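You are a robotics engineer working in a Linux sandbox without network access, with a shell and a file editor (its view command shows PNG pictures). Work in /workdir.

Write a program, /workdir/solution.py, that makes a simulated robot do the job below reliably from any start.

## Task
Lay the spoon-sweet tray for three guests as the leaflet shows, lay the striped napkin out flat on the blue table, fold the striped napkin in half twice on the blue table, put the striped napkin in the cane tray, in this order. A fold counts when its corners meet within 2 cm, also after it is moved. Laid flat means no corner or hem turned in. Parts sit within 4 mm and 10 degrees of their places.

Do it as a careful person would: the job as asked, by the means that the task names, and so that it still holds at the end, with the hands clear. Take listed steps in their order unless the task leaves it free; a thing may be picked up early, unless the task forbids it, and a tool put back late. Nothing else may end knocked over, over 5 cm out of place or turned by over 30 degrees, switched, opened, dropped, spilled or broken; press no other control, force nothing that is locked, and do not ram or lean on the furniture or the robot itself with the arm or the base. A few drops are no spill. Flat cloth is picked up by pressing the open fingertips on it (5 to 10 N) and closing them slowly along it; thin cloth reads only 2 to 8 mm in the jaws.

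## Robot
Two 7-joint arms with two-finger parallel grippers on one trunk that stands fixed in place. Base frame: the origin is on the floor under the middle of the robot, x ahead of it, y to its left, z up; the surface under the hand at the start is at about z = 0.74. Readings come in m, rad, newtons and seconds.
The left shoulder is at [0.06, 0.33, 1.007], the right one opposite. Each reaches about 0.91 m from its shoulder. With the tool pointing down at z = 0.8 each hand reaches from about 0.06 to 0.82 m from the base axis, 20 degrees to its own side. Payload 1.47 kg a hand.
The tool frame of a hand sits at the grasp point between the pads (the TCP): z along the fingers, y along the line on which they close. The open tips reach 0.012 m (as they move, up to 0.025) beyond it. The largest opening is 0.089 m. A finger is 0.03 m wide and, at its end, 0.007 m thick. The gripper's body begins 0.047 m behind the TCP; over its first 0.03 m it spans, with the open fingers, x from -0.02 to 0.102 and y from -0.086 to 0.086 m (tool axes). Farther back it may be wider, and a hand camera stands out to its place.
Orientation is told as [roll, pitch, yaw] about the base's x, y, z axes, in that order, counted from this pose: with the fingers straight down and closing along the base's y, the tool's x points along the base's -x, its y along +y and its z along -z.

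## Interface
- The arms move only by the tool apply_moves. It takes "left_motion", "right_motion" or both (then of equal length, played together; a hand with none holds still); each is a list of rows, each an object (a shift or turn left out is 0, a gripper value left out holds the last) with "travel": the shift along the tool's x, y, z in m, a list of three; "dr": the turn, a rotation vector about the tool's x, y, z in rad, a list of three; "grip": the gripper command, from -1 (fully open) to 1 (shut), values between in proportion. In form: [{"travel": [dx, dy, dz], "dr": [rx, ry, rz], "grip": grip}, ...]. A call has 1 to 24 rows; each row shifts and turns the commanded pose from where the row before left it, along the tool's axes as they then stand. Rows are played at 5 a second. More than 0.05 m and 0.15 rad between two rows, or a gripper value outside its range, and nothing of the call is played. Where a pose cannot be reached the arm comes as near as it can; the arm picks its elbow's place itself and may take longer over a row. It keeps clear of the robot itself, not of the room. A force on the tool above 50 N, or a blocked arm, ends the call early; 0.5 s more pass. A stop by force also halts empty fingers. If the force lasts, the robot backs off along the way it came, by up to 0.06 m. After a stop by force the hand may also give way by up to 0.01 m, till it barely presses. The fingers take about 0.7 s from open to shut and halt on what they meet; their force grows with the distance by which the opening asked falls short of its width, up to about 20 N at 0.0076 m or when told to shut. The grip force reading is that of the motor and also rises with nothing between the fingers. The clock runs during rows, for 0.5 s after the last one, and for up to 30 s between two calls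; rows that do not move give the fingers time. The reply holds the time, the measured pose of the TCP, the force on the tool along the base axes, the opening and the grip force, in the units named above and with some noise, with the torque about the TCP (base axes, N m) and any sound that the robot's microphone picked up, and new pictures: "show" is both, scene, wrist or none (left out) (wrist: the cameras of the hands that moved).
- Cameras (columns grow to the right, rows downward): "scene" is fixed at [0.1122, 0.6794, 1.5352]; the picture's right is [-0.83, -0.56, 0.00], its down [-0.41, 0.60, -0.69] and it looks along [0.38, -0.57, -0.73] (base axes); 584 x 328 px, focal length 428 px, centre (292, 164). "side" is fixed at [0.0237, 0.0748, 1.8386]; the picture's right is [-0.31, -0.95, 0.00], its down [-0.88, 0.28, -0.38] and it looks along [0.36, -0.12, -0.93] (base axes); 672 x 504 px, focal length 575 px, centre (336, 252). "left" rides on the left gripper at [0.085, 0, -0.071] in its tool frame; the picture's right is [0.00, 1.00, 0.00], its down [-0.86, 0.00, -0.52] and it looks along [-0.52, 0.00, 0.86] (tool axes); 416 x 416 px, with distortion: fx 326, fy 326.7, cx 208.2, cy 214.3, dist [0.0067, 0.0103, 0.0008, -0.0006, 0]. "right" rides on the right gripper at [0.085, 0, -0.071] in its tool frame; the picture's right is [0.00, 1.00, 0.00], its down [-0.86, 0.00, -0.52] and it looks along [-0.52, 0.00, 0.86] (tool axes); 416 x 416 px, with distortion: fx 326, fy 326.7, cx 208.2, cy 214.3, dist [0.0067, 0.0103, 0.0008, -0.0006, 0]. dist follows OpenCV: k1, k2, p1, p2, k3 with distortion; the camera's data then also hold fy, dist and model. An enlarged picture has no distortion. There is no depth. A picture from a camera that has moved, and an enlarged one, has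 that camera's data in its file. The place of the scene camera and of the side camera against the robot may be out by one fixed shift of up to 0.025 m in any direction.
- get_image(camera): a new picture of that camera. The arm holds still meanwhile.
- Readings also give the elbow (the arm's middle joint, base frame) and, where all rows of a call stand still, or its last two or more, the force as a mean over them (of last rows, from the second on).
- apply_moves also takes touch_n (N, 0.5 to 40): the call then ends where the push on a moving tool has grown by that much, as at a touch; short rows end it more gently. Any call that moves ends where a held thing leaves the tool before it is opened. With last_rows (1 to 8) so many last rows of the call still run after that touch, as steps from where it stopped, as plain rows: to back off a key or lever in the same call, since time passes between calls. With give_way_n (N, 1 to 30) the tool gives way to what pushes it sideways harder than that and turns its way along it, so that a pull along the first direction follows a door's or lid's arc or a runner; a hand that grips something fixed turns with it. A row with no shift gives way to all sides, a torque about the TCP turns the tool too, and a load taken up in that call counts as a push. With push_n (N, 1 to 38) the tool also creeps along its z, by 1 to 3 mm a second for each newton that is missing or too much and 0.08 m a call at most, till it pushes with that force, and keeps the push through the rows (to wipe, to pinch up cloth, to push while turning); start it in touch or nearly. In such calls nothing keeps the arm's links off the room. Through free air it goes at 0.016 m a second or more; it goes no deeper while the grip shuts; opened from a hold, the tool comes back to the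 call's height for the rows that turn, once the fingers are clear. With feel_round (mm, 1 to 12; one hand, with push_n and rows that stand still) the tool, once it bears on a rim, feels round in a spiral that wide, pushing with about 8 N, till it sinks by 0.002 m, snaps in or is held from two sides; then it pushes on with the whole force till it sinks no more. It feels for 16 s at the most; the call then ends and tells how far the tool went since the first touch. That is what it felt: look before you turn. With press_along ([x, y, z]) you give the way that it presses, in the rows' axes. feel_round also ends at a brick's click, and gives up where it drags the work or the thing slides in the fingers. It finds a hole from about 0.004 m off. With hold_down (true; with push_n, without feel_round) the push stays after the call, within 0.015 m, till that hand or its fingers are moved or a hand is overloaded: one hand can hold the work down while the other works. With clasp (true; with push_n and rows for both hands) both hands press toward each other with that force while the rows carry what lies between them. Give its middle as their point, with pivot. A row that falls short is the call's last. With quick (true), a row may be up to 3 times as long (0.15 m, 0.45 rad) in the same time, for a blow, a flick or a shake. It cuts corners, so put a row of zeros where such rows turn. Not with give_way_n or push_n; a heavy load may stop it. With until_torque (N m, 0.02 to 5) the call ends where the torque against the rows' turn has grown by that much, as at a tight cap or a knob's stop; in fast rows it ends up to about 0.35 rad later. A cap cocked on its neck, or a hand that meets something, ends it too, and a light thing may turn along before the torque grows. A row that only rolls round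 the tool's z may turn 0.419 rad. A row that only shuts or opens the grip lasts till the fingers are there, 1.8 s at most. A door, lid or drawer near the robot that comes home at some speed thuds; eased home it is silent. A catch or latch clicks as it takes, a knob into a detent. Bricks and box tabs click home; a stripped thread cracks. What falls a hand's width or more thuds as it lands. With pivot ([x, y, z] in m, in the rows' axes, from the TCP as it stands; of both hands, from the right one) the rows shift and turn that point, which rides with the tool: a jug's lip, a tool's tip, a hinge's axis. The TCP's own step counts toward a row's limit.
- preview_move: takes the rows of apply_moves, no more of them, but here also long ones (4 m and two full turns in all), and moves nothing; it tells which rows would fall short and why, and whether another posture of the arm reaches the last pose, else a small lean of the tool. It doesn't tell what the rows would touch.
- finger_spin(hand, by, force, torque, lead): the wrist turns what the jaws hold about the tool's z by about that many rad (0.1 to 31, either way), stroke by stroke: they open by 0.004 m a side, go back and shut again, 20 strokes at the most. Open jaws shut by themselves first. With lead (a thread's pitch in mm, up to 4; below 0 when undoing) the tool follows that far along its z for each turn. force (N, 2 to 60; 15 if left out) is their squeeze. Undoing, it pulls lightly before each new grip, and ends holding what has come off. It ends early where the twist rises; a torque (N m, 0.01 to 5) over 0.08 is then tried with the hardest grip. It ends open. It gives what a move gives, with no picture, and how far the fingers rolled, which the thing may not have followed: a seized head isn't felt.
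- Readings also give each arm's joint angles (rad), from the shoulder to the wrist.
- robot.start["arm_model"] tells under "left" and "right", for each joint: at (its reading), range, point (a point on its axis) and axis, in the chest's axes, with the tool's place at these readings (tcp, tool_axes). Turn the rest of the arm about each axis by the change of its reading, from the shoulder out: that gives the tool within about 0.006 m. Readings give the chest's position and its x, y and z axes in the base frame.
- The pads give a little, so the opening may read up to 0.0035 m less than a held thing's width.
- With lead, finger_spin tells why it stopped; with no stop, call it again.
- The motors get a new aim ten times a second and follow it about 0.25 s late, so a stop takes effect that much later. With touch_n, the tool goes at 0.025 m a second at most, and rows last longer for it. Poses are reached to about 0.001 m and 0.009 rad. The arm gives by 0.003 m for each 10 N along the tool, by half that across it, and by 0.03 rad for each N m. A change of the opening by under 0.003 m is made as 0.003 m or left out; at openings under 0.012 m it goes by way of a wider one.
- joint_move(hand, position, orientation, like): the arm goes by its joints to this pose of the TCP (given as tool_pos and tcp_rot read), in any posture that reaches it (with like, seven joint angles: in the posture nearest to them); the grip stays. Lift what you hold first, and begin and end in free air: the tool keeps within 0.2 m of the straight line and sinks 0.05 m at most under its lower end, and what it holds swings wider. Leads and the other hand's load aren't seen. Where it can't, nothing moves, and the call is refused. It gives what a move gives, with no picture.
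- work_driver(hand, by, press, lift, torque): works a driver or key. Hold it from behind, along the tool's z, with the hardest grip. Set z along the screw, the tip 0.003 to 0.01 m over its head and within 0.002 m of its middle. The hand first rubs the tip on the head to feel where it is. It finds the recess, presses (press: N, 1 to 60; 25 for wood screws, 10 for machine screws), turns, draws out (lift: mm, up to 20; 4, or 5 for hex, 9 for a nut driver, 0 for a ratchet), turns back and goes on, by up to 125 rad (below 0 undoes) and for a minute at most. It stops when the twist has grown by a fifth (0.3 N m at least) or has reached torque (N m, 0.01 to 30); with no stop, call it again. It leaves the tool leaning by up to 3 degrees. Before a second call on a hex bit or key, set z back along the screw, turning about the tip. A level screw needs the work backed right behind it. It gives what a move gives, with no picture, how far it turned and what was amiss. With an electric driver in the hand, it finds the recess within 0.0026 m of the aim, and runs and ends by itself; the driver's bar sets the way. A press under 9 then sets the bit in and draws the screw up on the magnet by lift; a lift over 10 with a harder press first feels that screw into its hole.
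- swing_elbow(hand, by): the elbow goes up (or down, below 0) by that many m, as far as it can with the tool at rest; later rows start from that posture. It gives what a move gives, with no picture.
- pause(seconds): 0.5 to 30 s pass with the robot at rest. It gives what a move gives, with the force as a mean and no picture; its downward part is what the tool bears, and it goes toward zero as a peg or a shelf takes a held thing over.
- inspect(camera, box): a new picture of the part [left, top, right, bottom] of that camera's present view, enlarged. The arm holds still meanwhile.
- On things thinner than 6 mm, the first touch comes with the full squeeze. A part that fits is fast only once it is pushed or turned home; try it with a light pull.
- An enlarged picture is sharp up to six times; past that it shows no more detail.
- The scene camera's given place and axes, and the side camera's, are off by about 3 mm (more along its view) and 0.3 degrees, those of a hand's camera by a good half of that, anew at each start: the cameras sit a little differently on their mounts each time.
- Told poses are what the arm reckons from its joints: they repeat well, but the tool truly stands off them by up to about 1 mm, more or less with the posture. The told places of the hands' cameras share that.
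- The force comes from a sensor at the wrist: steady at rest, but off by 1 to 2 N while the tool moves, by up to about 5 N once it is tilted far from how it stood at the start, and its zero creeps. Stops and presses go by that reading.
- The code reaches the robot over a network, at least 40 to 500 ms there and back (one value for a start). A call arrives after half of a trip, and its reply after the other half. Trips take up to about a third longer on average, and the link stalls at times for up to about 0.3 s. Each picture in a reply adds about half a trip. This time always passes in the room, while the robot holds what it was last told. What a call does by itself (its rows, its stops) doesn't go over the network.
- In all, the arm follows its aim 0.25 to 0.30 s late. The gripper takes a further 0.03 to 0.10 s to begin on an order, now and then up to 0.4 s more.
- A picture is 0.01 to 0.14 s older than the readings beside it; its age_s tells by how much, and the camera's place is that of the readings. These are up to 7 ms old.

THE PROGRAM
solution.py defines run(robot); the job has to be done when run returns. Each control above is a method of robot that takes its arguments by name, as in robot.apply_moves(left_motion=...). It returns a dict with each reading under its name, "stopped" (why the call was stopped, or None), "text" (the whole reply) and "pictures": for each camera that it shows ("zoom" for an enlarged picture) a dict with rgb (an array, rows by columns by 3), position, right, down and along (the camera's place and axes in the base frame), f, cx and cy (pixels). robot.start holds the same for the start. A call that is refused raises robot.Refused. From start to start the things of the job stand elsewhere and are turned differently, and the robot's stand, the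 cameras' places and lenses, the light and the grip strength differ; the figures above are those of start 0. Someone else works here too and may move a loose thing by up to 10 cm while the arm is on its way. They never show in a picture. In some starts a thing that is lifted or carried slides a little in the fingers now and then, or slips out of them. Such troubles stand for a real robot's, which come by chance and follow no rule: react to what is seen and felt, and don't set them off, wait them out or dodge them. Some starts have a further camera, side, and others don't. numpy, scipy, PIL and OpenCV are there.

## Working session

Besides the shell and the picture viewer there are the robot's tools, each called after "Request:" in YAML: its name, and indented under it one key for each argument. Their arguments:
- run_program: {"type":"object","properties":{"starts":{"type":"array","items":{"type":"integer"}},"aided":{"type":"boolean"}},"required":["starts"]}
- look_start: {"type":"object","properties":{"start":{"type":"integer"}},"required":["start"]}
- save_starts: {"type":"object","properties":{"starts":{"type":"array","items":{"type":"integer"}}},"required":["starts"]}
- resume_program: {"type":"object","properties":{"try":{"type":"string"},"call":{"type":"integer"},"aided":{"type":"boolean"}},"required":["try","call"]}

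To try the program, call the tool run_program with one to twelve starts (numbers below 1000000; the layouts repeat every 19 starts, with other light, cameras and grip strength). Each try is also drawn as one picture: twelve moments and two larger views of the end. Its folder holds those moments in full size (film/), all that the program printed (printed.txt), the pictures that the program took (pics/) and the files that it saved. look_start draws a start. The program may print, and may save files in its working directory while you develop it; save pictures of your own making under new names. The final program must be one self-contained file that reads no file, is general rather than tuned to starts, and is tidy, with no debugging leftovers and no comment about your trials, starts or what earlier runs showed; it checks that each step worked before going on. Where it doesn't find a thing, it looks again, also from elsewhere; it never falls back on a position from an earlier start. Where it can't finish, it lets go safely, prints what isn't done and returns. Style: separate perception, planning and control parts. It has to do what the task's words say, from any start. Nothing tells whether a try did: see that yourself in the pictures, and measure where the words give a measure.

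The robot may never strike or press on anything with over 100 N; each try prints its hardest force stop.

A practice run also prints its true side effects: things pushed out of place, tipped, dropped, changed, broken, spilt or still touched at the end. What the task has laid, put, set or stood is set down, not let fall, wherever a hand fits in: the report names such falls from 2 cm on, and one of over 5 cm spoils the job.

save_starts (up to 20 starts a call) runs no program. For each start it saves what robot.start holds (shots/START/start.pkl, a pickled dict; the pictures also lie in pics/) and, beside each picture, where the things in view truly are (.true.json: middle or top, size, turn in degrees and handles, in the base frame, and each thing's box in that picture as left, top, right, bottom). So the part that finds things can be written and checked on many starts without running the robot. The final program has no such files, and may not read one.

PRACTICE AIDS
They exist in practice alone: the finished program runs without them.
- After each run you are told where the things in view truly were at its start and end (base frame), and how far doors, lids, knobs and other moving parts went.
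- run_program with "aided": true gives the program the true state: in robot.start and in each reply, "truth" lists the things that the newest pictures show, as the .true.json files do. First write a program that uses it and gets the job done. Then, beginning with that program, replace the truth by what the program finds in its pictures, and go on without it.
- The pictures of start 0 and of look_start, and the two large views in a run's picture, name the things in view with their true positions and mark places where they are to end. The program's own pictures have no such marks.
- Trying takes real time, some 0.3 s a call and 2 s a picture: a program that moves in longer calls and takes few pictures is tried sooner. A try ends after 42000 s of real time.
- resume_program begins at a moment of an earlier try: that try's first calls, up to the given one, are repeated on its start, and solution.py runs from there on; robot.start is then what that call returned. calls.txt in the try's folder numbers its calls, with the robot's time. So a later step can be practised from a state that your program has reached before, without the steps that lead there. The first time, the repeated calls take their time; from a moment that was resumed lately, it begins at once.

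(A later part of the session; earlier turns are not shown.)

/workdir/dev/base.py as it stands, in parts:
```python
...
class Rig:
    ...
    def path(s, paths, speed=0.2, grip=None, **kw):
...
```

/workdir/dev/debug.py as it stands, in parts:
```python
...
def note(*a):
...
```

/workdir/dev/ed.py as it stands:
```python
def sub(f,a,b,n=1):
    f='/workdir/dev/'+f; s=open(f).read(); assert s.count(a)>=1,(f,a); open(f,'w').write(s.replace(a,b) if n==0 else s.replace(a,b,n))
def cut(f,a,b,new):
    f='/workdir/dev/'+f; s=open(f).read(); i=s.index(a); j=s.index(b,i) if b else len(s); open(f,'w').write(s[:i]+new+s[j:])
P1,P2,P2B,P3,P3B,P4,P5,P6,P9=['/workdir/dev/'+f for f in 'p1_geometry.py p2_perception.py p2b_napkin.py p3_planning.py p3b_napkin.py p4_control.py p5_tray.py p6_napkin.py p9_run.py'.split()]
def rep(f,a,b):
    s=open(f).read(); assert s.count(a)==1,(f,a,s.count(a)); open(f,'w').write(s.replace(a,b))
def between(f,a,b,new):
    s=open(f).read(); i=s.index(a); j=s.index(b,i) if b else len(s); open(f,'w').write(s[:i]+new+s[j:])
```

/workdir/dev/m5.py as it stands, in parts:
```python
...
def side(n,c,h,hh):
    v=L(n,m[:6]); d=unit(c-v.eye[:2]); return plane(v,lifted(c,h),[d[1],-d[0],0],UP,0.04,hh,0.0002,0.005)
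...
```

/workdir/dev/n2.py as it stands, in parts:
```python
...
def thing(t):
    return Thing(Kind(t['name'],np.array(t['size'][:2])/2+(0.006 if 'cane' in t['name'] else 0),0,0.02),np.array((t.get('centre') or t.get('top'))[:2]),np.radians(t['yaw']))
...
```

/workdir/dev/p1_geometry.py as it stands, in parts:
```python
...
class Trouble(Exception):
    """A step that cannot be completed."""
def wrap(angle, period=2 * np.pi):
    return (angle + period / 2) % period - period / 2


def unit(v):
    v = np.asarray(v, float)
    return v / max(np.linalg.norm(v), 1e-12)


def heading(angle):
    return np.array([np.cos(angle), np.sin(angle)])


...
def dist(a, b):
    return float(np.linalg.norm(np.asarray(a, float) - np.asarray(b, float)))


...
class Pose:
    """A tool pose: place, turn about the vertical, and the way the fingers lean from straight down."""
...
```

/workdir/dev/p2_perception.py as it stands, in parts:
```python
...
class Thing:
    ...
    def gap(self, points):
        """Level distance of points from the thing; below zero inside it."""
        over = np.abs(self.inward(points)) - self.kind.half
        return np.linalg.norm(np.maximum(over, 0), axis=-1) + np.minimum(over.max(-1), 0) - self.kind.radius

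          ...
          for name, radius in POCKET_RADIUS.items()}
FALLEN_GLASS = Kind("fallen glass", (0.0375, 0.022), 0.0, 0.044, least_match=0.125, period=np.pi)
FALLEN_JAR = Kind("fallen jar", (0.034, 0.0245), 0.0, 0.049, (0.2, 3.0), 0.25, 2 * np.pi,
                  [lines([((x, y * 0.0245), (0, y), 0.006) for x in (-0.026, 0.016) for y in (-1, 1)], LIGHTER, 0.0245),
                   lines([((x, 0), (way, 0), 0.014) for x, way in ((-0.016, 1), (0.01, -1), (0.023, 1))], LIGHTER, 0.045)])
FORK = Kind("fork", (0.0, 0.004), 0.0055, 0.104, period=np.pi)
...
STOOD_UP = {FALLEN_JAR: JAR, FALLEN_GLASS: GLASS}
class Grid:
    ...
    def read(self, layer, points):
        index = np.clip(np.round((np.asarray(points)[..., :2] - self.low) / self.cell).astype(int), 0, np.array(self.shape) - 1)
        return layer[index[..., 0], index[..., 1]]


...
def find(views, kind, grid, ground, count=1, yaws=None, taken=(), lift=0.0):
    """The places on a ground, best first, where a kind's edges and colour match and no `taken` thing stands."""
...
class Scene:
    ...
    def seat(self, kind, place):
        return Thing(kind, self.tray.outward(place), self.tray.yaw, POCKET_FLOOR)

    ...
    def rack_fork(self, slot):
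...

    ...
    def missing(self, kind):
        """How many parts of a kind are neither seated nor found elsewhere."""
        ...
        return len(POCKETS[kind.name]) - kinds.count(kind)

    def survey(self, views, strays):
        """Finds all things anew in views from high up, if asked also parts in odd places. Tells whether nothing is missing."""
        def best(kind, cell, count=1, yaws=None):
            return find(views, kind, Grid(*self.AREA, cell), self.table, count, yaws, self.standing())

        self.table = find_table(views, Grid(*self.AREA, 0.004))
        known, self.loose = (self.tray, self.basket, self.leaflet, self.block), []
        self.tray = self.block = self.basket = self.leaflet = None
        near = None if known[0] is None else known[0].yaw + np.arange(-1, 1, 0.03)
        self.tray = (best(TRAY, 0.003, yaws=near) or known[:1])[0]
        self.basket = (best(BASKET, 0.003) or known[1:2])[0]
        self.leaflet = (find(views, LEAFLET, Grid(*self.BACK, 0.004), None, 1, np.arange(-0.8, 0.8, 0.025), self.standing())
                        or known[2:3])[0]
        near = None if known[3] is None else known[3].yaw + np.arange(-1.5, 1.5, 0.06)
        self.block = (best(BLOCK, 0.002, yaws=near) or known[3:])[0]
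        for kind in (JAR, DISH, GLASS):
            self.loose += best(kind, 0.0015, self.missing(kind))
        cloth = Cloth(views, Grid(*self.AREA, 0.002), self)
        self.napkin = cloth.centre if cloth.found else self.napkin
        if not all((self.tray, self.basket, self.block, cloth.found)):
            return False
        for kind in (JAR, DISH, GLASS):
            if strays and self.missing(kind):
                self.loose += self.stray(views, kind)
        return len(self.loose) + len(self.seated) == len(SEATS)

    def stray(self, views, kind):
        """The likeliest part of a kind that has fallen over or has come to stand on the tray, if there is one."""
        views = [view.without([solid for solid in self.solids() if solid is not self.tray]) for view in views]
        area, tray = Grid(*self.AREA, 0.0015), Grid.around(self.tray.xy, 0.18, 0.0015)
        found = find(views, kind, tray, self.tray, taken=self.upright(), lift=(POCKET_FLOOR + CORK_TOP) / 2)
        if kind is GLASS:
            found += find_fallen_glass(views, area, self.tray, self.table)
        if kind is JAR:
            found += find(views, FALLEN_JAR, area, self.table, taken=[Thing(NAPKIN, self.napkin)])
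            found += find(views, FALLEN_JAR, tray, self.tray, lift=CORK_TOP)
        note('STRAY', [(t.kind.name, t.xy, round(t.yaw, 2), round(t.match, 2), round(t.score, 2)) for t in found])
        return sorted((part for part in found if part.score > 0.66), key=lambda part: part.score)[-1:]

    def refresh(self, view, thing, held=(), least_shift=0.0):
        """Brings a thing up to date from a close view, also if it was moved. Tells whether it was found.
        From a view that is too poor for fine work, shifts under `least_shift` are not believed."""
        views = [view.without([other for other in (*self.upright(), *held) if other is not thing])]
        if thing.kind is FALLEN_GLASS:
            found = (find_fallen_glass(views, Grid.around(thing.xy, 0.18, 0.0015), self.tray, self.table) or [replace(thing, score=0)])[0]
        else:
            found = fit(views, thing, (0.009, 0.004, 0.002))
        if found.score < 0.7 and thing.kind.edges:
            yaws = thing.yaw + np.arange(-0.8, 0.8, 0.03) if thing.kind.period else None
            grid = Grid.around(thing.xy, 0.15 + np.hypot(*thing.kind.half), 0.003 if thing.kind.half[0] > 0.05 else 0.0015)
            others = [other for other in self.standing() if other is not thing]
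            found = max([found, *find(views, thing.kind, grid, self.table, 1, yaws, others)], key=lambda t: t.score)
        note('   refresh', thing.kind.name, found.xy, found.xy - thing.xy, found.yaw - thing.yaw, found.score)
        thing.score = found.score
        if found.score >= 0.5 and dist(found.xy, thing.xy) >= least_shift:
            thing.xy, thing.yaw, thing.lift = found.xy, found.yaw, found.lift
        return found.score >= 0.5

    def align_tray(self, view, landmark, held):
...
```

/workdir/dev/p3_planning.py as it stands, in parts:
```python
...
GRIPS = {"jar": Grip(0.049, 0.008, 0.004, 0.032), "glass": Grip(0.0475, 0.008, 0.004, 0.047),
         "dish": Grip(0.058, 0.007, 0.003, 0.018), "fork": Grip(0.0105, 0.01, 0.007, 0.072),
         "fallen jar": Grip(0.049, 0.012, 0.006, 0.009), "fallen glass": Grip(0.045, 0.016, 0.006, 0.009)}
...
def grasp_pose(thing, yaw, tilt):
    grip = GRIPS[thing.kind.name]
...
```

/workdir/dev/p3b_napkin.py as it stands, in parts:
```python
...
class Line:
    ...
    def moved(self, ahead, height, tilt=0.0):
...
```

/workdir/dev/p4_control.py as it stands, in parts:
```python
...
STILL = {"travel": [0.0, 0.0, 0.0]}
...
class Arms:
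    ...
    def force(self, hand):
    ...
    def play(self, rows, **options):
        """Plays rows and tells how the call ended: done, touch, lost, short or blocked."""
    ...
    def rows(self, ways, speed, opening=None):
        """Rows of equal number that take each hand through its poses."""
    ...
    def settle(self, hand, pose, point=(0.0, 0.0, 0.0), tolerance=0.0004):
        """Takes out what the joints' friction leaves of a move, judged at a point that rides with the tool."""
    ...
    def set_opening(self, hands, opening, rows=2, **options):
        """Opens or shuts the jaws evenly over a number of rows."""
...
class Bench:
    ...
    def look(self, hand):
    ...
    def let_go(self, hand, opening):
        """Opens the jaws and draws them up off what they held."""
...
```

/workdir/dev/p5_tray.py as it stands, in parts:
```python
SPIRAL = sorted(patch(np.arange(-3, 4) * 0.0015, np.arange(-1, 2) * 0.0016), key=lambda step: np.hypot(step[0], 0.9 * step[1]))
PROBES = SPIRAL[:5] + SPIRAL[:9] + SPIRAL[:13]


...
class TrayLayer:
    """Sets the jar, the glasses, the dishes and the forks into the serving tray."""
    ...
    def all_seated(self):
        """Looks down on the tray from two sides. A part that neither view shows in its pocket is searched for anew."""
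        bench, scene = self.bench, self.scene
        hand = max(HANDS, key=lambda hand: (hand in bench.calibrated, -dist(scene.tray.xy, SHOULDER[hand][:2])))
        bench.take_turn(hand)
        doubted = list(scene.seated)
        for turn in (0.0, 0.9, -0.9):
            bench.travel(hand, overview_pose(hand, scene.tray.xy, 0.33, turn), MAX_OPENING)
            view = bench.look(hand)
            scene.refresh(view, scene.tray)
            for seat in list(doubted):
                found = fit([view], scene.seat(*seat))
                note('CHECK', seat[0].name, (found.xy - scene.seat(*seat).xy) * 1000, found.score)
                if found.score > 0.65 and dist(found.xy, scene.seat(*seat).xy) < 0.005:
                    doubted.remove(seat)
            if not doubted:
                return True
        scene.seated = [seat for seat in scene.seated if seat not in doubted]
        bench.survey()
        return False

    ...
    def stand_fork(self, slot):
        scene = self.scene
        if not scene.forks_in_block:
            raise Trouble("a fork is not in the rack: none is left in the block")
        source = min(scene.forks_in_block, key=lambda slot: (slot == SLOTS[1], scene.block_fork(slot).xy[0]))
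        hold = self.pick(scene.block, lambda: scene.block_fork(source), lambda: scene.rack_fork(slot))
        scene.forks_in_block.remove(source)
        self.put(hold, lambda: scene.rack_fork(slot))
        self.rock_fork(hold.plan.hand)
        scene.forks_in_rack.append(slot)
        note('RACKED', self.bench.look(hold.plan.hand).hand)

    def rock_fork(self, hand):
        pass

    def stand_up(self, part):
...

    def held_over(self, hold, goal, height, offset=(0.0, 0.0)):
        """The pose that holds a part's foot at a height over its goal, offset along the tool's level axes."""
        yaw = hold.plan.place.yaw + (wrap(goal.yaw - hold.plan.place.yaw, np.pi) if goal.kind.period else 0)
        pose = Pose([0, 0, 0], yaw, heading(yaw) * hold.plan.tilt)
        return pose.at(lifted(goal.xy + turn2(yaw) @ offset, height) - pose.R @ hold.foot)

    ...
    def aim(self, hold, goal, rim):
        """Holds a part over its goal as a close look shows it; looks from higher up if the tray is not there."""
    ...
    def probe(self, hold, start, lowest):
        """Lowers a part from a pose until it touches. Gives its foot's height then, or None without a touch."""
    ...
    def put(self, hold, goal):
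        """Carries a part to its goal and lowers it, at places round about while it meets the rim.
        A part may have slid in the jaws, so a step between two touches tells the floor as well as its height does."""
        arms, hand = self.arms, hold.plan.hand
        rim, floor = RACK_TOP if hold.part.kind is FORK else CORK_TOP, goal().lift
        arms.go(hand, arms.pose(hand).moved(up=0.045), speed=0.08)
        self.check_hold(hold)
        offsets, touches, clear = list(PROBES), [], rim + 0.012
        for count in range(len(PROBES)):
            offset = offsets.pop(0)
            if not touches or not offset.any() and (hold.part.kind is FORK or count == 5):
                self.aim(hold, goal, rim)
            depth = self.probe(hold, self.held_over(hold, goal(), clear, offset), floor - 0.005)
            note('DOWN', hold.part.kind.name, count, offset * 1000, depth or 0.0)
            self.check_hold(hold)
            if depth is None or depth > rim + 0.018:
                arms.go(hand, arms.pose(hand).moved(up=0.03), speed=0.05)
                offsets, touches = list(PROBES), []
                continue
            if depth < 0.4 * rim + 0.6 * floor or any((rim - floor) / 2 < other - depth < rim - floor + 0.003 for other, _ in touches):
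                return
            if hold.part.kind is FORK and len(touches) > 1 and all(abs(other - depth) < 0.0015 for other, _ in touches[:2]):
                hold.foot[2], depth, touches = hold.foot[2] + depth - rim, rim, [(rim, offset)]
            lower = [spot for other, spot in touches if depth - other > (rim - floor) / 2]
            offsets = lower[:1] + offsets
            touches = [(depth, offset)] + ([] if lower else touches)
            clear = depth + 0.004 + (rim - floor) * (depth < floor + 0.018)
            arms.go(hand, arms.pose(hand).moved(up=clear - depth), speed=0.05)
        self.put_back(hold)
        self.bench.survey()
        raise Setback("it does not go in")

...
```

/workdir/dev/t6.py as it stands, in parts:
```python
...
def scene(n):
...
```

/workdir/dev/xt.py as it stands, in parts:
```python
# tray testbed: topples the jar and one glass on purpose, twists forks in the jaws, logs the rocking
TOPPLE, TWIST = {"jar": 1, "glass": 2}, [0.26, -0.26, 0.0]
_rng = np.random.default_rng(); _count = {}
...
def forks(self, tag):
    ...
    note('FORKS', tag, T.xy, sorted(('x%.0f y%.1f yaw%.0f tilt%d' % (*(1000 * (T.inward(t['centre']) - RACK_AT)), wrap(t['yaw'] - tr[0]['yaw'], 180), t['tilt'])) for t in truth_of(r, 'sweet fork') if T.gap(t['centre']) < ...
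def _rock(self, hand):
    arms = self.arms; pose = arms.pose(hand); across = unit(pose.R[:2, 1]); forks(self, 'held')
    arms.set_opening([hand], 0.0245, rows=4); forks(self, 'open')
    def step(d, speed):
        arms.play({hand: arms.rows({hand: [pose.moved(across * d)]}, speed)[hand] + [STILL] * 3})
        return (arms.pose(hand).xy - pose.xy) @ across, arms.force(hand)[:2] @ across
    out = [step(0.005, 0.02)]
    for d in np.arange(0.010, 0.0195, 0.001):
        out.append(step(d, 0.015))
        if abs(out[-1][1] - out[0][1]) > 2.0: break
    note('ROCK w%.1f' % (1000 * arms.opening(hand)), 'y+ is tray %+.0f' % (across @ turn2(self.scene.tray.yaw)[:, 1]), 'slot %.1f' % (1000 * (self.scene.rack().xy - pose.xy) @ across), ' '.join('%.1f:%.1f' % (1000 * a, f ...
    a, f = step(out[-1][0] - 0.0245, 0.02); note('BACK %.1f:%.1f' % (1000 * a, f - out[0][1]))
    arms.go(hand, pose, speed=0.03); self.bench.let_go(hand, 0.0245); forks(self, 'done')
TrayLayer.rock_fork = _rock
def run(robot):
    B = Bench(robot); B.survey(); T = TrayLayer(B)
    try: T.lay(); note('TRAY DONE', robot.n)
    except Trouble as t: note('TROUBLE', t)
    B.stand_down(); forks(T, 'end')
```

```bash
cd /workdir/dev; cat > /tmp/e.py <<'E'
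import sys; sys.path.insert(0,'/workdir/dev')
from ed import *
rep(P2,"least_match=0.125, period","least_match=0.09, period")
rep(P2,'''            self.loose += best(kind, 0.0015, self.missing(kind))
''','''            found = [part for part in best(kind, 0.0015, self.missing(kind) + 1) if self.credible(part)] if self.missing(kind) else []
            self.loose += found[:self.missing(kind)]
''')
rep(P2,'''    def survey(self, views, strays):''','''    def credible(self, part):
        """Tells a true part from a chance likeness and from its picture on the leaflet."""
        return part.score > 0.62 and not (self.leaflet and self.leaflet.gap(part.xy) < 0.03)

    def survey(self, views, strays):''')
rep(P2,"found += find(views, FALLEN_JAR, area, self.table, taken=","found += find(views, FALLEN_JAR, area, self.table, 3, taken=")
rep(P2,"return sorted((part for part in found if part.score > 0.66), key=lambda part: part.score)[-1:]","return sorted(filter(self.credible, found), key=lambda part: part.score)[-1:]")
rep(P2,'''        if found.score < 0.7 and thing.kind.edges:
''','''        if found.score < 0.7 and thing.kind not in STOOD_UP:
''')
rep(P2,'''        thing.score = found.score
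        if found.score >= 0.5 and dist(found.xy, thing.xy) >= least_shift:
            thing.xy, thing.yaw, thing.lift = found.xy, found.yaw, found.lift
        return found.score >= 0.5
''','''        thing.score, seen = found.score, found.score >= (0.3 if thing.kind is FALLEN_JAR else 0.5)
        if seen and dist(found.xy, thing.xy) >= least_shift:
            thing.xy, thing.yaw, thing.lift = found.xy, found.yaw, found.lift
        return seen
''')
rep(P5,"found.score > 0.65 and dist(found.xy, scene.seat(*seat).xy) < 0.005","found.score > 0.72 and dist(found.xy, scene.seat(*seat).xy) < 0.005")
rep(P5,'''PROBES = SPIRAL[:5] + SPIRAL[:9] + SPIRAL[:13]
''','''PROBES = [(step, 0.0) for count in (5, 9, 13) for step in SPIRAL[:count]]
FORK_PROBES = [(step, turn) for count in (5, 9, 13) for turn in (0.0, 0.2, -0.2) for step in SPIRAL[:count]]
''')
rep(P5,'''    def held_over(self, hold, goal, height, offset=(0.0, 0.0)):
        """The pose that holds a part's foot at a height over its goal, offset along the tool's level axes."""
        yaw = hold.plan.place.yaw + (wrap(goal.yaw - hold.plan.place.yaw, np.pi) if goal.kind.period else 0)
        pose = Pose([0, 0, 0], yaw, heading(yaw) * hold.plan.tilt)
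''','''    def held_over(self, hold, goal, height, offset=(0.0, 0.0), turn=0.0):
        """The pose that holds a part's foot at a height over its goal, offset along the tool's level axes and turned."""
        yaw = hold.plan.place.yaw + (wrap(goal.yaw - hold.plan.place.yaw, np.pi) if goal.kind.period else 0)
        pose = Pose([0, 0, 0], yaw + turn, heading(yaw + turn) * hold.plan.tilt)
''')
between(P5,"        offsets, touches, clear = list(PROBES), [], rim + 0.012","            note('DOWN'",'''        pattern = FORK_PROBES if hold.part.kind is FORK else PROBES
        probes, touches, clear = list(pattern), [], rim + 0.012
        for count in range(len(pattern)):
            offset, turn = probe = probes.pop(0)
            if not touches or not offset.any() and (hold.part.kind is FORK or count == 5):
                self.aim(hold, goal, rim)
            depth = self.probe(hold, self.held_over(hold, goal(), clear, offset, turn), floor - 0.005)
''')
rep(P5,"count, offset * 1000, depth or 0.0)","count, offset * 1000, turn, depth or 0.0)")
rep(P5,"offsets, touches = list(PROBES), []","probes, touches = list(pattern), []")
rep(P5,"rim, [(rim, offset)]","rim, [(rim, probe)]")
rep(P5,"offsets = lower[:1] + offsets","probes = lower[:1] + probes")
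rep(P5,"touches = [(depth, offset)] +","touches = [(depth, probe)] +")
rep(P5,'''        self.rock_fork(hold.plan.hand)
        scene.forks_in_rack.append(slot)
        note('RACKED', self.bench.look(hold.plan.hand).hand)

    def rock_fork(self, hand):
        pass
''','''        self.rock_fork(hold, scene.rack_fork(slot))
        scene.forks_in_rack.append(slot)

    def rock_fork(self, hold, fork):
        """Lets go of a fork and nudges its handle until the slot stops it, which turns the tines square.
        Then nudges it back a little past upright, where it rests against the slot's side."""
        arms, hand, opening = self.arms, hold.plan.hand, GRIPS["fork"].opening(GRIPS["fork"].room_after)
        middle = grasp_pose(fork, self.held_over(hold, fork, 0.0).yaw, hold.plan.tilt)
        across = unit(middle.R[:2, 1])

        def push(shift):
            arms.play({hand: arms.rows({hand: [middle.moved(across * shift)]}, 0.02)[hand] + [STILL] * 3})
            return arms.force(hand)[:2] @ across

        arms.set_opening([hand], opening, rows=4)
        push(0.0)
        free = push(0.006)
        for shift in np.arange(0.011, 0.02, 0.0008):
            resistance = free - push(shift)
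            if resistance > 1.5:
                break
        else:
            self.bench.let_go(hand, opening)
            raise Trouble("a fork does not stand in the rack")
        back = (arms.pose(hand).xy - middle.xy) @ across - resistance / FORK_STIFFNESS - opening - 0.0005
        push(back + 0.001)
        arms.settle(hand, middle.moved(across * back))
        note('ROCK', 1000 * (back + opening + 0.0005), resistance, 1000 * (arms.pose(hand).xy - middle.xy) @ across)
        push(back + 0.0065)
        self.bench.let_go(hand, opening)
''')
rep(P5,"FORK_PROBES = [","FORK_STIFFNESS = 4000\nFORK_PROBES = [")
s=open('/workdir/dev/xt.py').read()
a=s.index('def _rock('); b=s.index('def run(robot)')
s=s[:a]+'''_rf = TrayLayer.rock_fork
def _rock(self, hold, fork): _rf(self, hold, fork); forks(self, 'done')
TrayLayer.rock_fork = _rock
'''+s[b:]
s=s.replace('{"jar": 1, "glass": 2}','{}')
open('/workdir/dev/xt.py','w').write(s)
E
python3 /tmp/e.py
cat p6_napkin.py
```

```text
OPT = dict(rounds=110, again=False)


class NapkinFolder:
    """Spreads the napkin, folds it twice and lays it in the cane tray."""

    def __init__(self, bench):
        self.bench, self.arms, self.scene = bench, bench.arms, bench.scene
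        self.site = self.pivot = self.basket_home = self.doubted = None
        self.shunned, self.wiped, self.spines = [], [], []
        self.last_share, self.may_turn, self.stalls, self.nearly_flat, self.vain_wipes = None, True, 0, 0, 0

    def tidy_away(self):
        self.make_room()
        try:
            self.fold_and_stow()
        finally:
            persist("the cane tray is not back in its place", self.slide_basket, self.basket_home)

    def fold_and_stow(self):
        """Goes on from each shape that looks right, and back to spreading from any other."""
        for _ in range(OPT['rounds']):
            cloth, folds = self.view(), len(self.spines)
            try:
                if not cloth.lies_folded(folds, 0.002 * (folds == 0 and self.nearly_flat > 12)):
                    self.spines = []
                    self.flatten(cloth)
                elif folds == 1 and abs(wrap(self.spines[0] - np.pi / 2)) > 0.4:
                    self.turn(cloth, wrap(np.pi / 2 - self.spines[0]), folding_place(self.site))
                elif folds < 2:
                    self.fold(cloth, folds)
                elif OPT['again']:
                    self.nearly_flat = 0
                    self.stow(cloth)
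                    note('ALL DONE')
                    self.fetch(stripes_in(self.find_basket(), self.scene))
                else:
                    return self.stow(cloth)
            except Setback as setback:
                note('SETBACK', setback)
                continue
        raise Trouble("the napkin is not " + ("laid flat and folded", "folded twice", "in the cane tray")[len(self.spines)])

    def make_room(self):
        """Chooses where the napkin is to lie, and slides the cane tray away from there for the time being."""
        bench, scene = self.bench, self.scene
        bench.take_turn("right")
        bench.calibrate("right", scene.basket)
        others = [solid for solid in scene.solids() if solid is not scene.basket]
        self.site, self.basket_home = plan_site(scene.table, others), scene.basket.xy.copy()
        note('SITE', self.site.xy, self.site.yaw)
        self.pivot = plan_pivot(self.site, others)
        aside = scene.basket.xy + plan_shift(scene.basket, self.site, self.pivot, scene.table, others)
        persist("the cane tray is in the napkin's way", self.slide_basket, aside)

    def find_basket(self):
        bench, scene = self.bench, self.scene
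        bench.take_turn("right")
        bench.travel("right", overview_pose("right", scene.basket.xy, 0.33), MAX_OPENING)
        view = bench.look("right")
        if not scene.refresh(view, scene.basket):
            bench.survey()
            raise Setback("the cane tray is not where it was")
        return view

    def slide_basket(self, goal):
        arms, bench, basket = self.arms, self.bench, self.scene.basket
        for _ in range(3):
            self.find_basket()
            basket = self.scene.basket
            shift = goal - basket.xy
            if np.linalg.norm(shift) < 0.012:
                return
            grasp = rim_grasp(basket, shift, [solid for solid in self.scene.solids() if solid is not basket])
            bench.travel("right", grasp.at_height(0.08), 0.022)
            arms.go("right", grasp.at_height(0.055))
            if arms.go("right", grasp, touch_n=5) == "done":
                arms.set_opening(["right"], 0.0, rows=4)
                note('RIM', arms.opening("right"), shift)
                if arms.opening("right") > 0.003:
                    arms.go("right", arms.pose("right").moved(shift), speed=0.1)
                    basket.xy = basket.xy + arms.pose("right").xy - grasp.xy
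                arms.set_opening(["right"], 0.016)
            arms.go("right", arms.pose("right").at_height(0.09))
        raise Setback("it does not follow the hand")

    def view(self):
        """Looks down on the napkin, from other places again until all of it is in the picture."""
        bench, scene = self.bench, self.scene
        for turn in (0.0, 0.0, 0.7, -0.7, 0.0):
            bench.take_turn("right")
            bench.travel("right", overview_pose("right", scene.napkin, 0.46, turn), MAX_OPENING)
            self.arms.unwind("right")
            cloth = Cloth([bench.look("right")], Grid.around(scene.napkin, 0.3, 0.001), scene)
            if cloth.found:
                scene.napkin = cloth.centre
            else:
                bench.survey()
            if cloth.whole:
                note('CLOTH', cloth, self.arms.robot.n)
                return cloth
        raise Trouble("the napkin is not to be seen in full")

    def touch_down(self, hand):
        """Lowers the fingertips until they touch close over the table."""
        for _ in range(3):
            self.arms.go(hand, self.arms.pose(hand).at_height(0.015), speed=0.02, touch_n=2)
            if self.arms.pose(hand).height < TIP_LENGTH + 0.007:
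                break

    def work_jaws(self, shifts, opening, push, rows):
        """Opens or shuts jaws that press on the table, while the hands shift over it."""
        arms = self.arms
        for hand in shifts:
            self.touch_down(hand)
        ramps = {hand: np.linspace(grip_command(arms.opening(hand)), grip_command(opening), rows + 1)[1:] for hand in shifts}
        steps = {hand: [*(shift @ arms.pose(hand).R[:2, :2] / rows).tolist(), 0.0] for hand, shift in shifts.items()}
        arms.play({hand: [STILL] * int(push / 5 + 1) + [{"grip": float(grip), "travel": steps[hand]} for grip in ramp]
                   for hand, ramp in ramps.items()}, push_n=push)

    def come_over(self, cloth, poses, opening):
        """Brings the hands close over poses on the cloth, if it still lies as it was seen."""
        hands = sorted(poses, reverse=True)
        for hand in hands:
            self.bench.travel(hand, poses[hand].at_height(0.13 if reach_margin(hand, poses[hand]) > 0.02 else 0.075), opening)
        if cloth and not cloth.same_as(self.doubted) and not cloth.agrees_with(self.bench.look(hands[0]), self.scene):
            self.doubted = cloth
            raise Setback("it was moved")
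        self.doubted = None
        self.arms.follow({hand: [poses[hand].at_height(0.042)] for hand in hands}, speed=0.12)

    def pinch_up(self, cloth, carry, thickness=0.0006):
        """Pinches the cloth where a carry begins."""
        arms, hands, style = self.arms, list(carry.pinches), next(iter(carry.pinches.values())).style
        self.come_over(cloth, {hand: carry.start_pose(hand) for hand in hands}, style.opening)
        self.work_jaws({hand: pinch.shift for hand, pinch in carry.pinches.items()}, 0.0, style.push, round(style.opening / 0.005))
        if arms.readings["stopped"]:
            arms.set_opening(hands, 0.0, rows=3, push_n=style.push)
        note('PINCH', *['%s%.1f' % (hand[0], 1000 * arms.opening(hand)) for hand in hands], carry.margin, style)
        if min(arms.opening(hand) for hand in hands) < thickness:
            self.undo_pinches(carry)
            raise Setback("the jaws missed it")

    def undo_pinches(self, carry, wider=0.0):
        """Opens the jaws on the table, so that the cloth between the fingers lies flat again."""
        opening = next(iter(carry.pinches.values())).style.opening
        shifts = {hand: pinch.shift_to_open(hand, self.arms.pose(hand), wider) for hand, pinch in carry.pinches.items()}
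        self.work_jaws(shifts, opening + wider, 3, 7)
        self.rise(shifts)

    def rise(self, hands):
        self.arms.follow({hand: [self.arms.pose(hand).moved(up=0.07)] for hand in hands}, speed=0.15)

    def trace(self, carry, lines, speed=0.15):
        """Takes the hands along lines, also on from where a call ended early."""
        ways = carry.poses(lines)
        lead = next(iter(ways))
        while ways[lead]:
            outcome = self.arms.follow(ways, speed)
            if outcome in ("done", "blocked"):
                break
            note('TRACE', outcome)
            nearest = np.argmin([dist(pose.p, self.arms.pose(lead).p) for pose in ways[lead]])
            ways = {hand: way[max(nearest, 1):] for hand, way in ways.items()}

    def stretch(self, carry):
        """Draws the hands apart until the hem between them is taut, and gives the span at which it just is not."""
        arms = self.arms
        arms.follow(carry.poses(carry.down[:1]), speed=0.012, touch_n=2)
        tips = [arms.pose(hand).p + TIP_LENGTH * arms.pose(hand).R[:, 2] for hand in HANDS]
        taut = (arms.force("right") - arms.force("left")) @ unit(tips[0] - tips[1]) / 2
        note('SPAN', carry.up[-1].span, dist(*tips), taut)
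        return dist(*tips) - 0.003 - 0.001 * np.clip(taut, 0, 10)

    def flatten(self, cloth):
        """Wipes over a flaw in a napkin that is nearly flat, for as long as that helps. A flaw that outlasts
        wiping and spreading is tucked under, so the napkin is turned over. Any other napkin is spread."""
        flaw, solids = cloth.flaw(), self.scene.solids()
        if cloth.share > 0.94 and cloth.has_size(0, slack=0.012) and DEEPEST_FLAWS[0] <= flaw.depth < 0.04:
            self.nearly_flat += 1
            wipe = plan_wipe(flaw, solids)
            if wipe.margin > 0 and all(dist(flaw.xy, old.xy) > 0.04 or flaw.depth < old.depth - 0.0025 for old in self.wiped):
                return self.wipe(cloth, flaw, wipe)
            self.vain_wipes += 1
            flip = self.vain_wipes > (flaw.depth < 0.011) and plan_flip(cloth, flaw, self.site, solids)
            if flip and flip.margin > -0.002:
                return self.flip(cloth, flip)
        self.spread(cloth)

    def flip(self, cloth, carry):
        """Lays the napkin with its free hem upside down, for the next spreading to take it by that hem."""
        note('FLIP', carry.down[-1], carry.margin)
        self.pinch_up(cloth, carry)
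        self.trace(carry, carry.up + carry.down)
        self.undo_pinches(carry)
        self.scene.napkin, self.shunned, self.wiped = self.site.xy, [carry.down[2].end(hand) for hand in HANDS], []
        self.last_share, self.vain_wipes, self.may_turn = 0.4, 0, False

    def wipe(self, cloth, flaw, wipe):
        arms, hand = self.arms, wipe.hand
        note('WIPE', hand, flaw, wipe.margin)
        self.bench.take_turn(hand)
        self.come_over(cloth, {hand: wipe.poses[0]}, WIPE_OPENINGS[0])
        self.touch_down(hand)
        rows = [dict(row_between(a, b), grip=grip_command(opening))
                for a, b, opening in zip(wipe.poses, wipe.poses[1:], WIPE_OPENINGS[1:])]
        arms.play({hand: [STILL] * 4 + rows}, push_n=5)
        self.rise([hand])
        self.wiped.append(flaw)

    def slide(self, cloth, stops):
        """Presses on the napkin and takes it through stops, each a place and the turn up to there."""
        arms, (goal, turn) = self.arms, stops[-1]
        stroke = plan_sliding([(cloth.centre, 0.0), *stops], self.scene.table, self.scene.solids())
        note('TURN', stroke.hand, turn, stroke.margin)
        if stroke.margin < -0.005:
            return
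        self.bench.take_turn(stroke.hand)
        self.come_over(cloth, {stroke.hand: stroke.poses[0]}, PRESS_OPENING)
        self.touch_down(stroke.hand)
        arms.play({stroke.hand: [STILL] * 3}, push_n=4)
        height = arms.pose(stroke.hand).height
        arms.go(stroke.hand, *(pose.at_height(height) for pose in stroke.poses[1:]), speed=0.08, push_n=4)
        self.rise([stroke.hand])
        self.shunned = [goal + turn2(turn) @ (spot - cloth.centre) for spot in self.shunned]
        self.scene.napkin, self.spines = goal, [spine + turn for spine in self.spines]

    def turn(self, cloth, angle, goal):
        self.slide(cloth, [*turning_at(self.pivot, angle), (goal, angle)])

    def spread(self, cloth):
        """Lays the napkin out by two of its tips, or else by one. Where that brings no gain, the pinch is varied."""
        first = self.last_share is None
        self.shunned, self.wiped = self.shunned + [flaw.xy for flaw in self.wiped[-1:]], []
        self.stalls = 0 if first or cloth.share > min(self.last_share + 0.06, 0.85) else self.stalls + 1
        self.last_share = cloth.share
        style, carry = OTHER_STYLES[(self.stalls - 1) % len(OTHER_STYLES)] if self.stalls else PLAIN, None
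        if not first and self.stalls % 4 != 3:
            carry, turn = choose_spreading(cloth, self.shunned, style, self.site, self.scene.table, self.scene.solids())
            turning = turn and (not carry or self.may_turn and cloth.share < 0.94)
            self.may_turn = not turning
            if turning:
                self.turn(cloth, turn, self.site.xy)
                cloth = self.view()
                carry, _ = choose_spreading(cloth, self.shunned, style, self.site, self.scene.table, self.scene.solids())
        if carry:
            self.pinch_up(cloth, carry)
            self.shunned = [carry.down[-1].end(hand) for hand in HANDS]
            self.trace(carry, carry.up, 0.18)
            span = self.stretch(carry)
            self.trace(carry, [replace(line, span=span) for line in carry.down])
        else:
            tip = max(cloth.tips(), key=lambda tip: min(tip.turn, 1.0) + 2 * tip.likeness * (not first) - 8 * dist(tip.xy, (0.2, 0.0)))
            carry = plan_tug(cloth, tip, style, 0.3 if self.stalls > 1 or cloth.share < 0.3 else 0.0, self.site, self.scene.solids())
            note('TUG', tip, carry.down[0], carry.margin)
            self.pinch_up(cloth, carry)
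            self.shunned = []
            self.trace(carry, carry.up + carry.down, 0.15)
        self.undo_pinches(carry, WIDER_TO_SPREAD)
        self.scene.napkin = self.site.xy

    def fold(self, cloth, folds):
        carry = plan_fold(cloth, folds, self.site, self.scene.table, self.scene.solids())
        if carry.margin < -0.008:
            if folds:
                self.turn(cloth, wrap(np.pi / 2 - self.spines[0]), folding_place(self.site))
            else:
                self.turn(cloth, wrap(self.site.yaw - cloth.box().yaw, np.pi / 2), self.site.xy)
            raise Setback("it lay out of reach")
        note('FOLD', carry.up[0], carry.down[-1], carry.margin)
        (self.crease if folds else self.pinch_up)(cloth, carry)
        self.trace(carry, carry.up + carry.down, 0.12)
        self.release(carry)

    def crease(self, cloth, carry):
        """A pinch on the table is sure of both layers only at the first fold's spine. So one hand lifts a ridge
        there, and the other one clamps that ridge at the open side."""
        arms = self.arms
        loose, bound = sorted(HANDS, key=lambda hand: carry.pinches[hand].xy @ heading(self.spines[0]))
        self.bench.take_turn(bound)
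        self.pinch_up(cloth, replace(carry, pinches={bound: carry.pinches[bound]}), 0.0012)
        for deeper in (0.0, 0.008, 0.004):
            prop, clamp = plan_ridge(carry, bound, loose, deeper)
            if deeper:
                arms.set_opening([loose], CLAMP_OPENING, rows=4)
            arms.go(bound, prop, speed=0.05)
            if not deeper:
                self.bench.travel(loose, clamp.at_height(0.125), CLAMP_OPENING)
            arms.go(loose, clamp, speed=0.08)
            arms.set_opening([loose], 0.0, rows=8)
            note('PINCH', *['%s%.1f' % (h[0], 1000 * arms.opening(h)) for h in HANDS], carry.margin, FOLD_STYLES[1], 'CLAMP', loose)
            if FOUR_LAYERS[0] < arms.opening(loose) < FOUR_LAYERS[1]:
                break
        if min(map(arms.opening, HANDS)) < 0.0012:
            arms.set_opening([loose], CLAMP_OPENING)
            self.rise([loose])
            arms.go(bound, carry.start_pose(bound).moved(up=0.006), speed=0.05)
            self.undo_pinches(replace(carry, pinches={bound: carry.pinches[bound]}))
            raise Setback("the jaws missed it")
        span = dist(*(pose.p + 0.012 * pose.R[:, 2] for pose in map(arms.pose, HANDS)))
        carry.up, carry.down = ([replace(line, span=span) for line in lines] for lines in (carry.up, carry.down))

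    def release(self, carry):
        """Draws the leaning fingers off the spine of a fold."""
        arms = self.arms
        arms.set_opening(HANDS, 0.012 + max(map(arms.opening, HANDS)), rows=3)
        arms.follow({hand: [pose.at(pose.p - 0.035 * pose.R[:, 2]), pose.at(pose.p - 0.05 * pose.R[:, 2] + 0.06 * UP)]
                     for hand, pose in zip(HANDS, map(arms.pose, HANDS))}, speed=0.1)
        arms.set_opening(HANDS, 0.04)
        self.spines = [spine + carry.down[-1].yaw - carry.up[0].yaw for spine in self.spines]
        self.spines.append(carry.down[-1].yaw)
        self.scene.napkin = carry.down[-1].middle - 0.05 * heading(self.spines[-1])
        self.shunned, self.wiped, self.last_share, self.vain_wipes = [], [], 1.0, 0

    def stow(self, cloth):
        try:
            self.scoop(self.push_out(cloth))
        except Setback:
            self.pull_back()
            raise
        self.lay_in_basket()
        stripes = stripes_in(self.find_basket(), self.scene)
        note('SNAP stowed', self.arms.robot.n, stripes and (stripes.kind.half, self.scene.basket.inward(stripes.xy)))
        if not lies_stowed(stripes, self.scene.basket):
            self.fetch(stripes)
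            raise Setback("it does not lie folded in the cane tray")

    def push_out(self, cloth):
        """Slides the folded napkin until its open corner juts out, and gives the point of the table's edge under that."""
        table, stops = self.scene.table, way_out(self.scene.table)
        ahead, edge = heading(SCOOP_YAW), scooping_place(table)
        for _ in range(4):
            diagonal = cloth.diagonal(self.spines[0] + wrap(self.spines[1] - self.spines[0]) / 2)
            box, turn = cloth.box(), wrap(SCOOP_YAW - diagonal)
            corner = box.xy - np.hypot(*box.kind.half) * heading(diagonal)
            if dist(box.xy, stops[-1]) > 0.2:
                self.slide(cloth, [(xy, turn) for xy in stops if xy[1] < box.xy[1] or xy is stops[-1]])
            else:
                seen = edge - (edge_error(cloth.view, table, edge), 0.0)
                overhang = (seen[0] - corner[0]) / ahead[0]
                note('OVERHANG', overhang, seen, corner, turn)
                if abs(overhang - OVERHANG) < 0.006 and abs(turn) < 0.2 and dist(corner + overhang * ahead, edge) < 0.025:
                    return corner + overhang * ahead
                self.slide(cloth, [(seen + (np.hypot(*box.kind.half) - OVERHANG) * ahead + cloth.centre - box.xy, turn)])
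            cloth = self.view()
            if not SHORTEST_SIDES[2, 0] / 2 < min(cloth.box().kind.half) <= max(cloth.box().kind.half) < LONGEST_SIDES[2, 1] / 2:
                break
        raise Setback("it does not lie ready at the table's edge")

    def pull_back(self):
        """Slides the napkin from the table's edge back to where it was folded."""
        cloth, stops = self.view(), way_out(self.scene.table)
        if cloth.centre[1] < stops[0][1] - 0.05:
            self.slide(cloth, [(xy, 0.0) for xy in (*(stop for stop in stops[1::-1] if stop[1] > cloth.centre[1]), folding_place(self.site))])

    def scoop(self, edge):
        """Takes the four layers by their faces at the open corner, so that the corners stay together."""
        arms, way = self.arms, plan_scoop(edge)
        poses = [scoop_pose(point, SCOOP_YAW, SCOOP_LEAN, SCOOP_OPENING) for point in way]
        self.bench.travel("right", poses[0], SCOOP_OPENING)
        arms.go("right", *poses[1:3], speed=0.08)
        arms.go("right", *poses[3:], speed=0.03)
        self.work_upper_finger(0.0, 9)
        note('SCOOP %.1f' % (1000 * arms.opening("right")))
        if arms.opening("right") < 0.0015:
            self.let_go_of_corner()
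            raise Setback("the jaws missed its corner")
        arms.go("right", *plan_hoisting(way[-1], HANGING_DIAGONAL), speed=0.1)

    def work_upper_finger(self, opening, rows):
        """Opens or shuts the right hand's leaning jaws with the lower fingertip staying where it is."""
        arms = self.arms
        openings = np.linspace(arms.opening("right"), opening, rows + 1)
        tips = np.array([(0.0, width / 2, tip_length(width)) for width in openings])
        arms.play({"right": [{"travel": (before - after).tolist(), "grip": grip_command(width)}
                             for before, after, width in zip(tips, tips[1:], openings[1:])] + [STILL] * 2})

    def let_go_of_corner(self):
        self.work_upper_finger(0.018, 3)
        pose = self.arms.pose("right")
        self.arms.go("right", *(pose.moved(-back * unit(pose.lean), up) for back, up in ((0.022, 0.012), (0.05, 0.03), (0.06, 0.08))), speed=0.06)

    def lay_in_basket(self):
        arms, scene = self.arms, self.scene
        yaw = bearing(scene.basket.xy - SHOULDER["right"][:2]) + 1.3
        arms.go("right", viewing_pose(lifted(scene.basket.xy, 0), 0.38, yaw, CAMERA_PITCH), speed=0.12)
        pose = arms.pose("right")
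        hanging = Thing(Kind("napkin", (0.1, 0.025), 0.0, HANGING_DIAGONAL + 0.03), pose.xy, pose.yaw, pose.height - HANGING_DIAGONAL - 0.03)
        scene.refresh(self.bench.look("right"), scene.basket, [hanging], least_shift=0.004)
        stroke = plan_stowing(HANGING_DIAGONAL, scene.basket, [solid for solid in scene.solids() if solid is not scene.basket])
        note('STOW', stroke.poses[-1], stroke.margin)
        arms.go("right", stroke.poses[0].at_height(max(stroke.poses[0].height, pose.height)), *stroke.poses, speed=0.1)
        self.let_go_of_corner()

    def fetch(self, stripes):
        """Takes the napkin back to its site, if it lies on the cane tray."""
        self.spines = []
        if stripes:
            carry = plan_fetching(stripes, self.scene.basket, self.site, self.scene.solids())
            self.pinch_up(None, carry)
            self.trace(carry, carry.up + carry.down)
            self.undo_pinches(carry)
```

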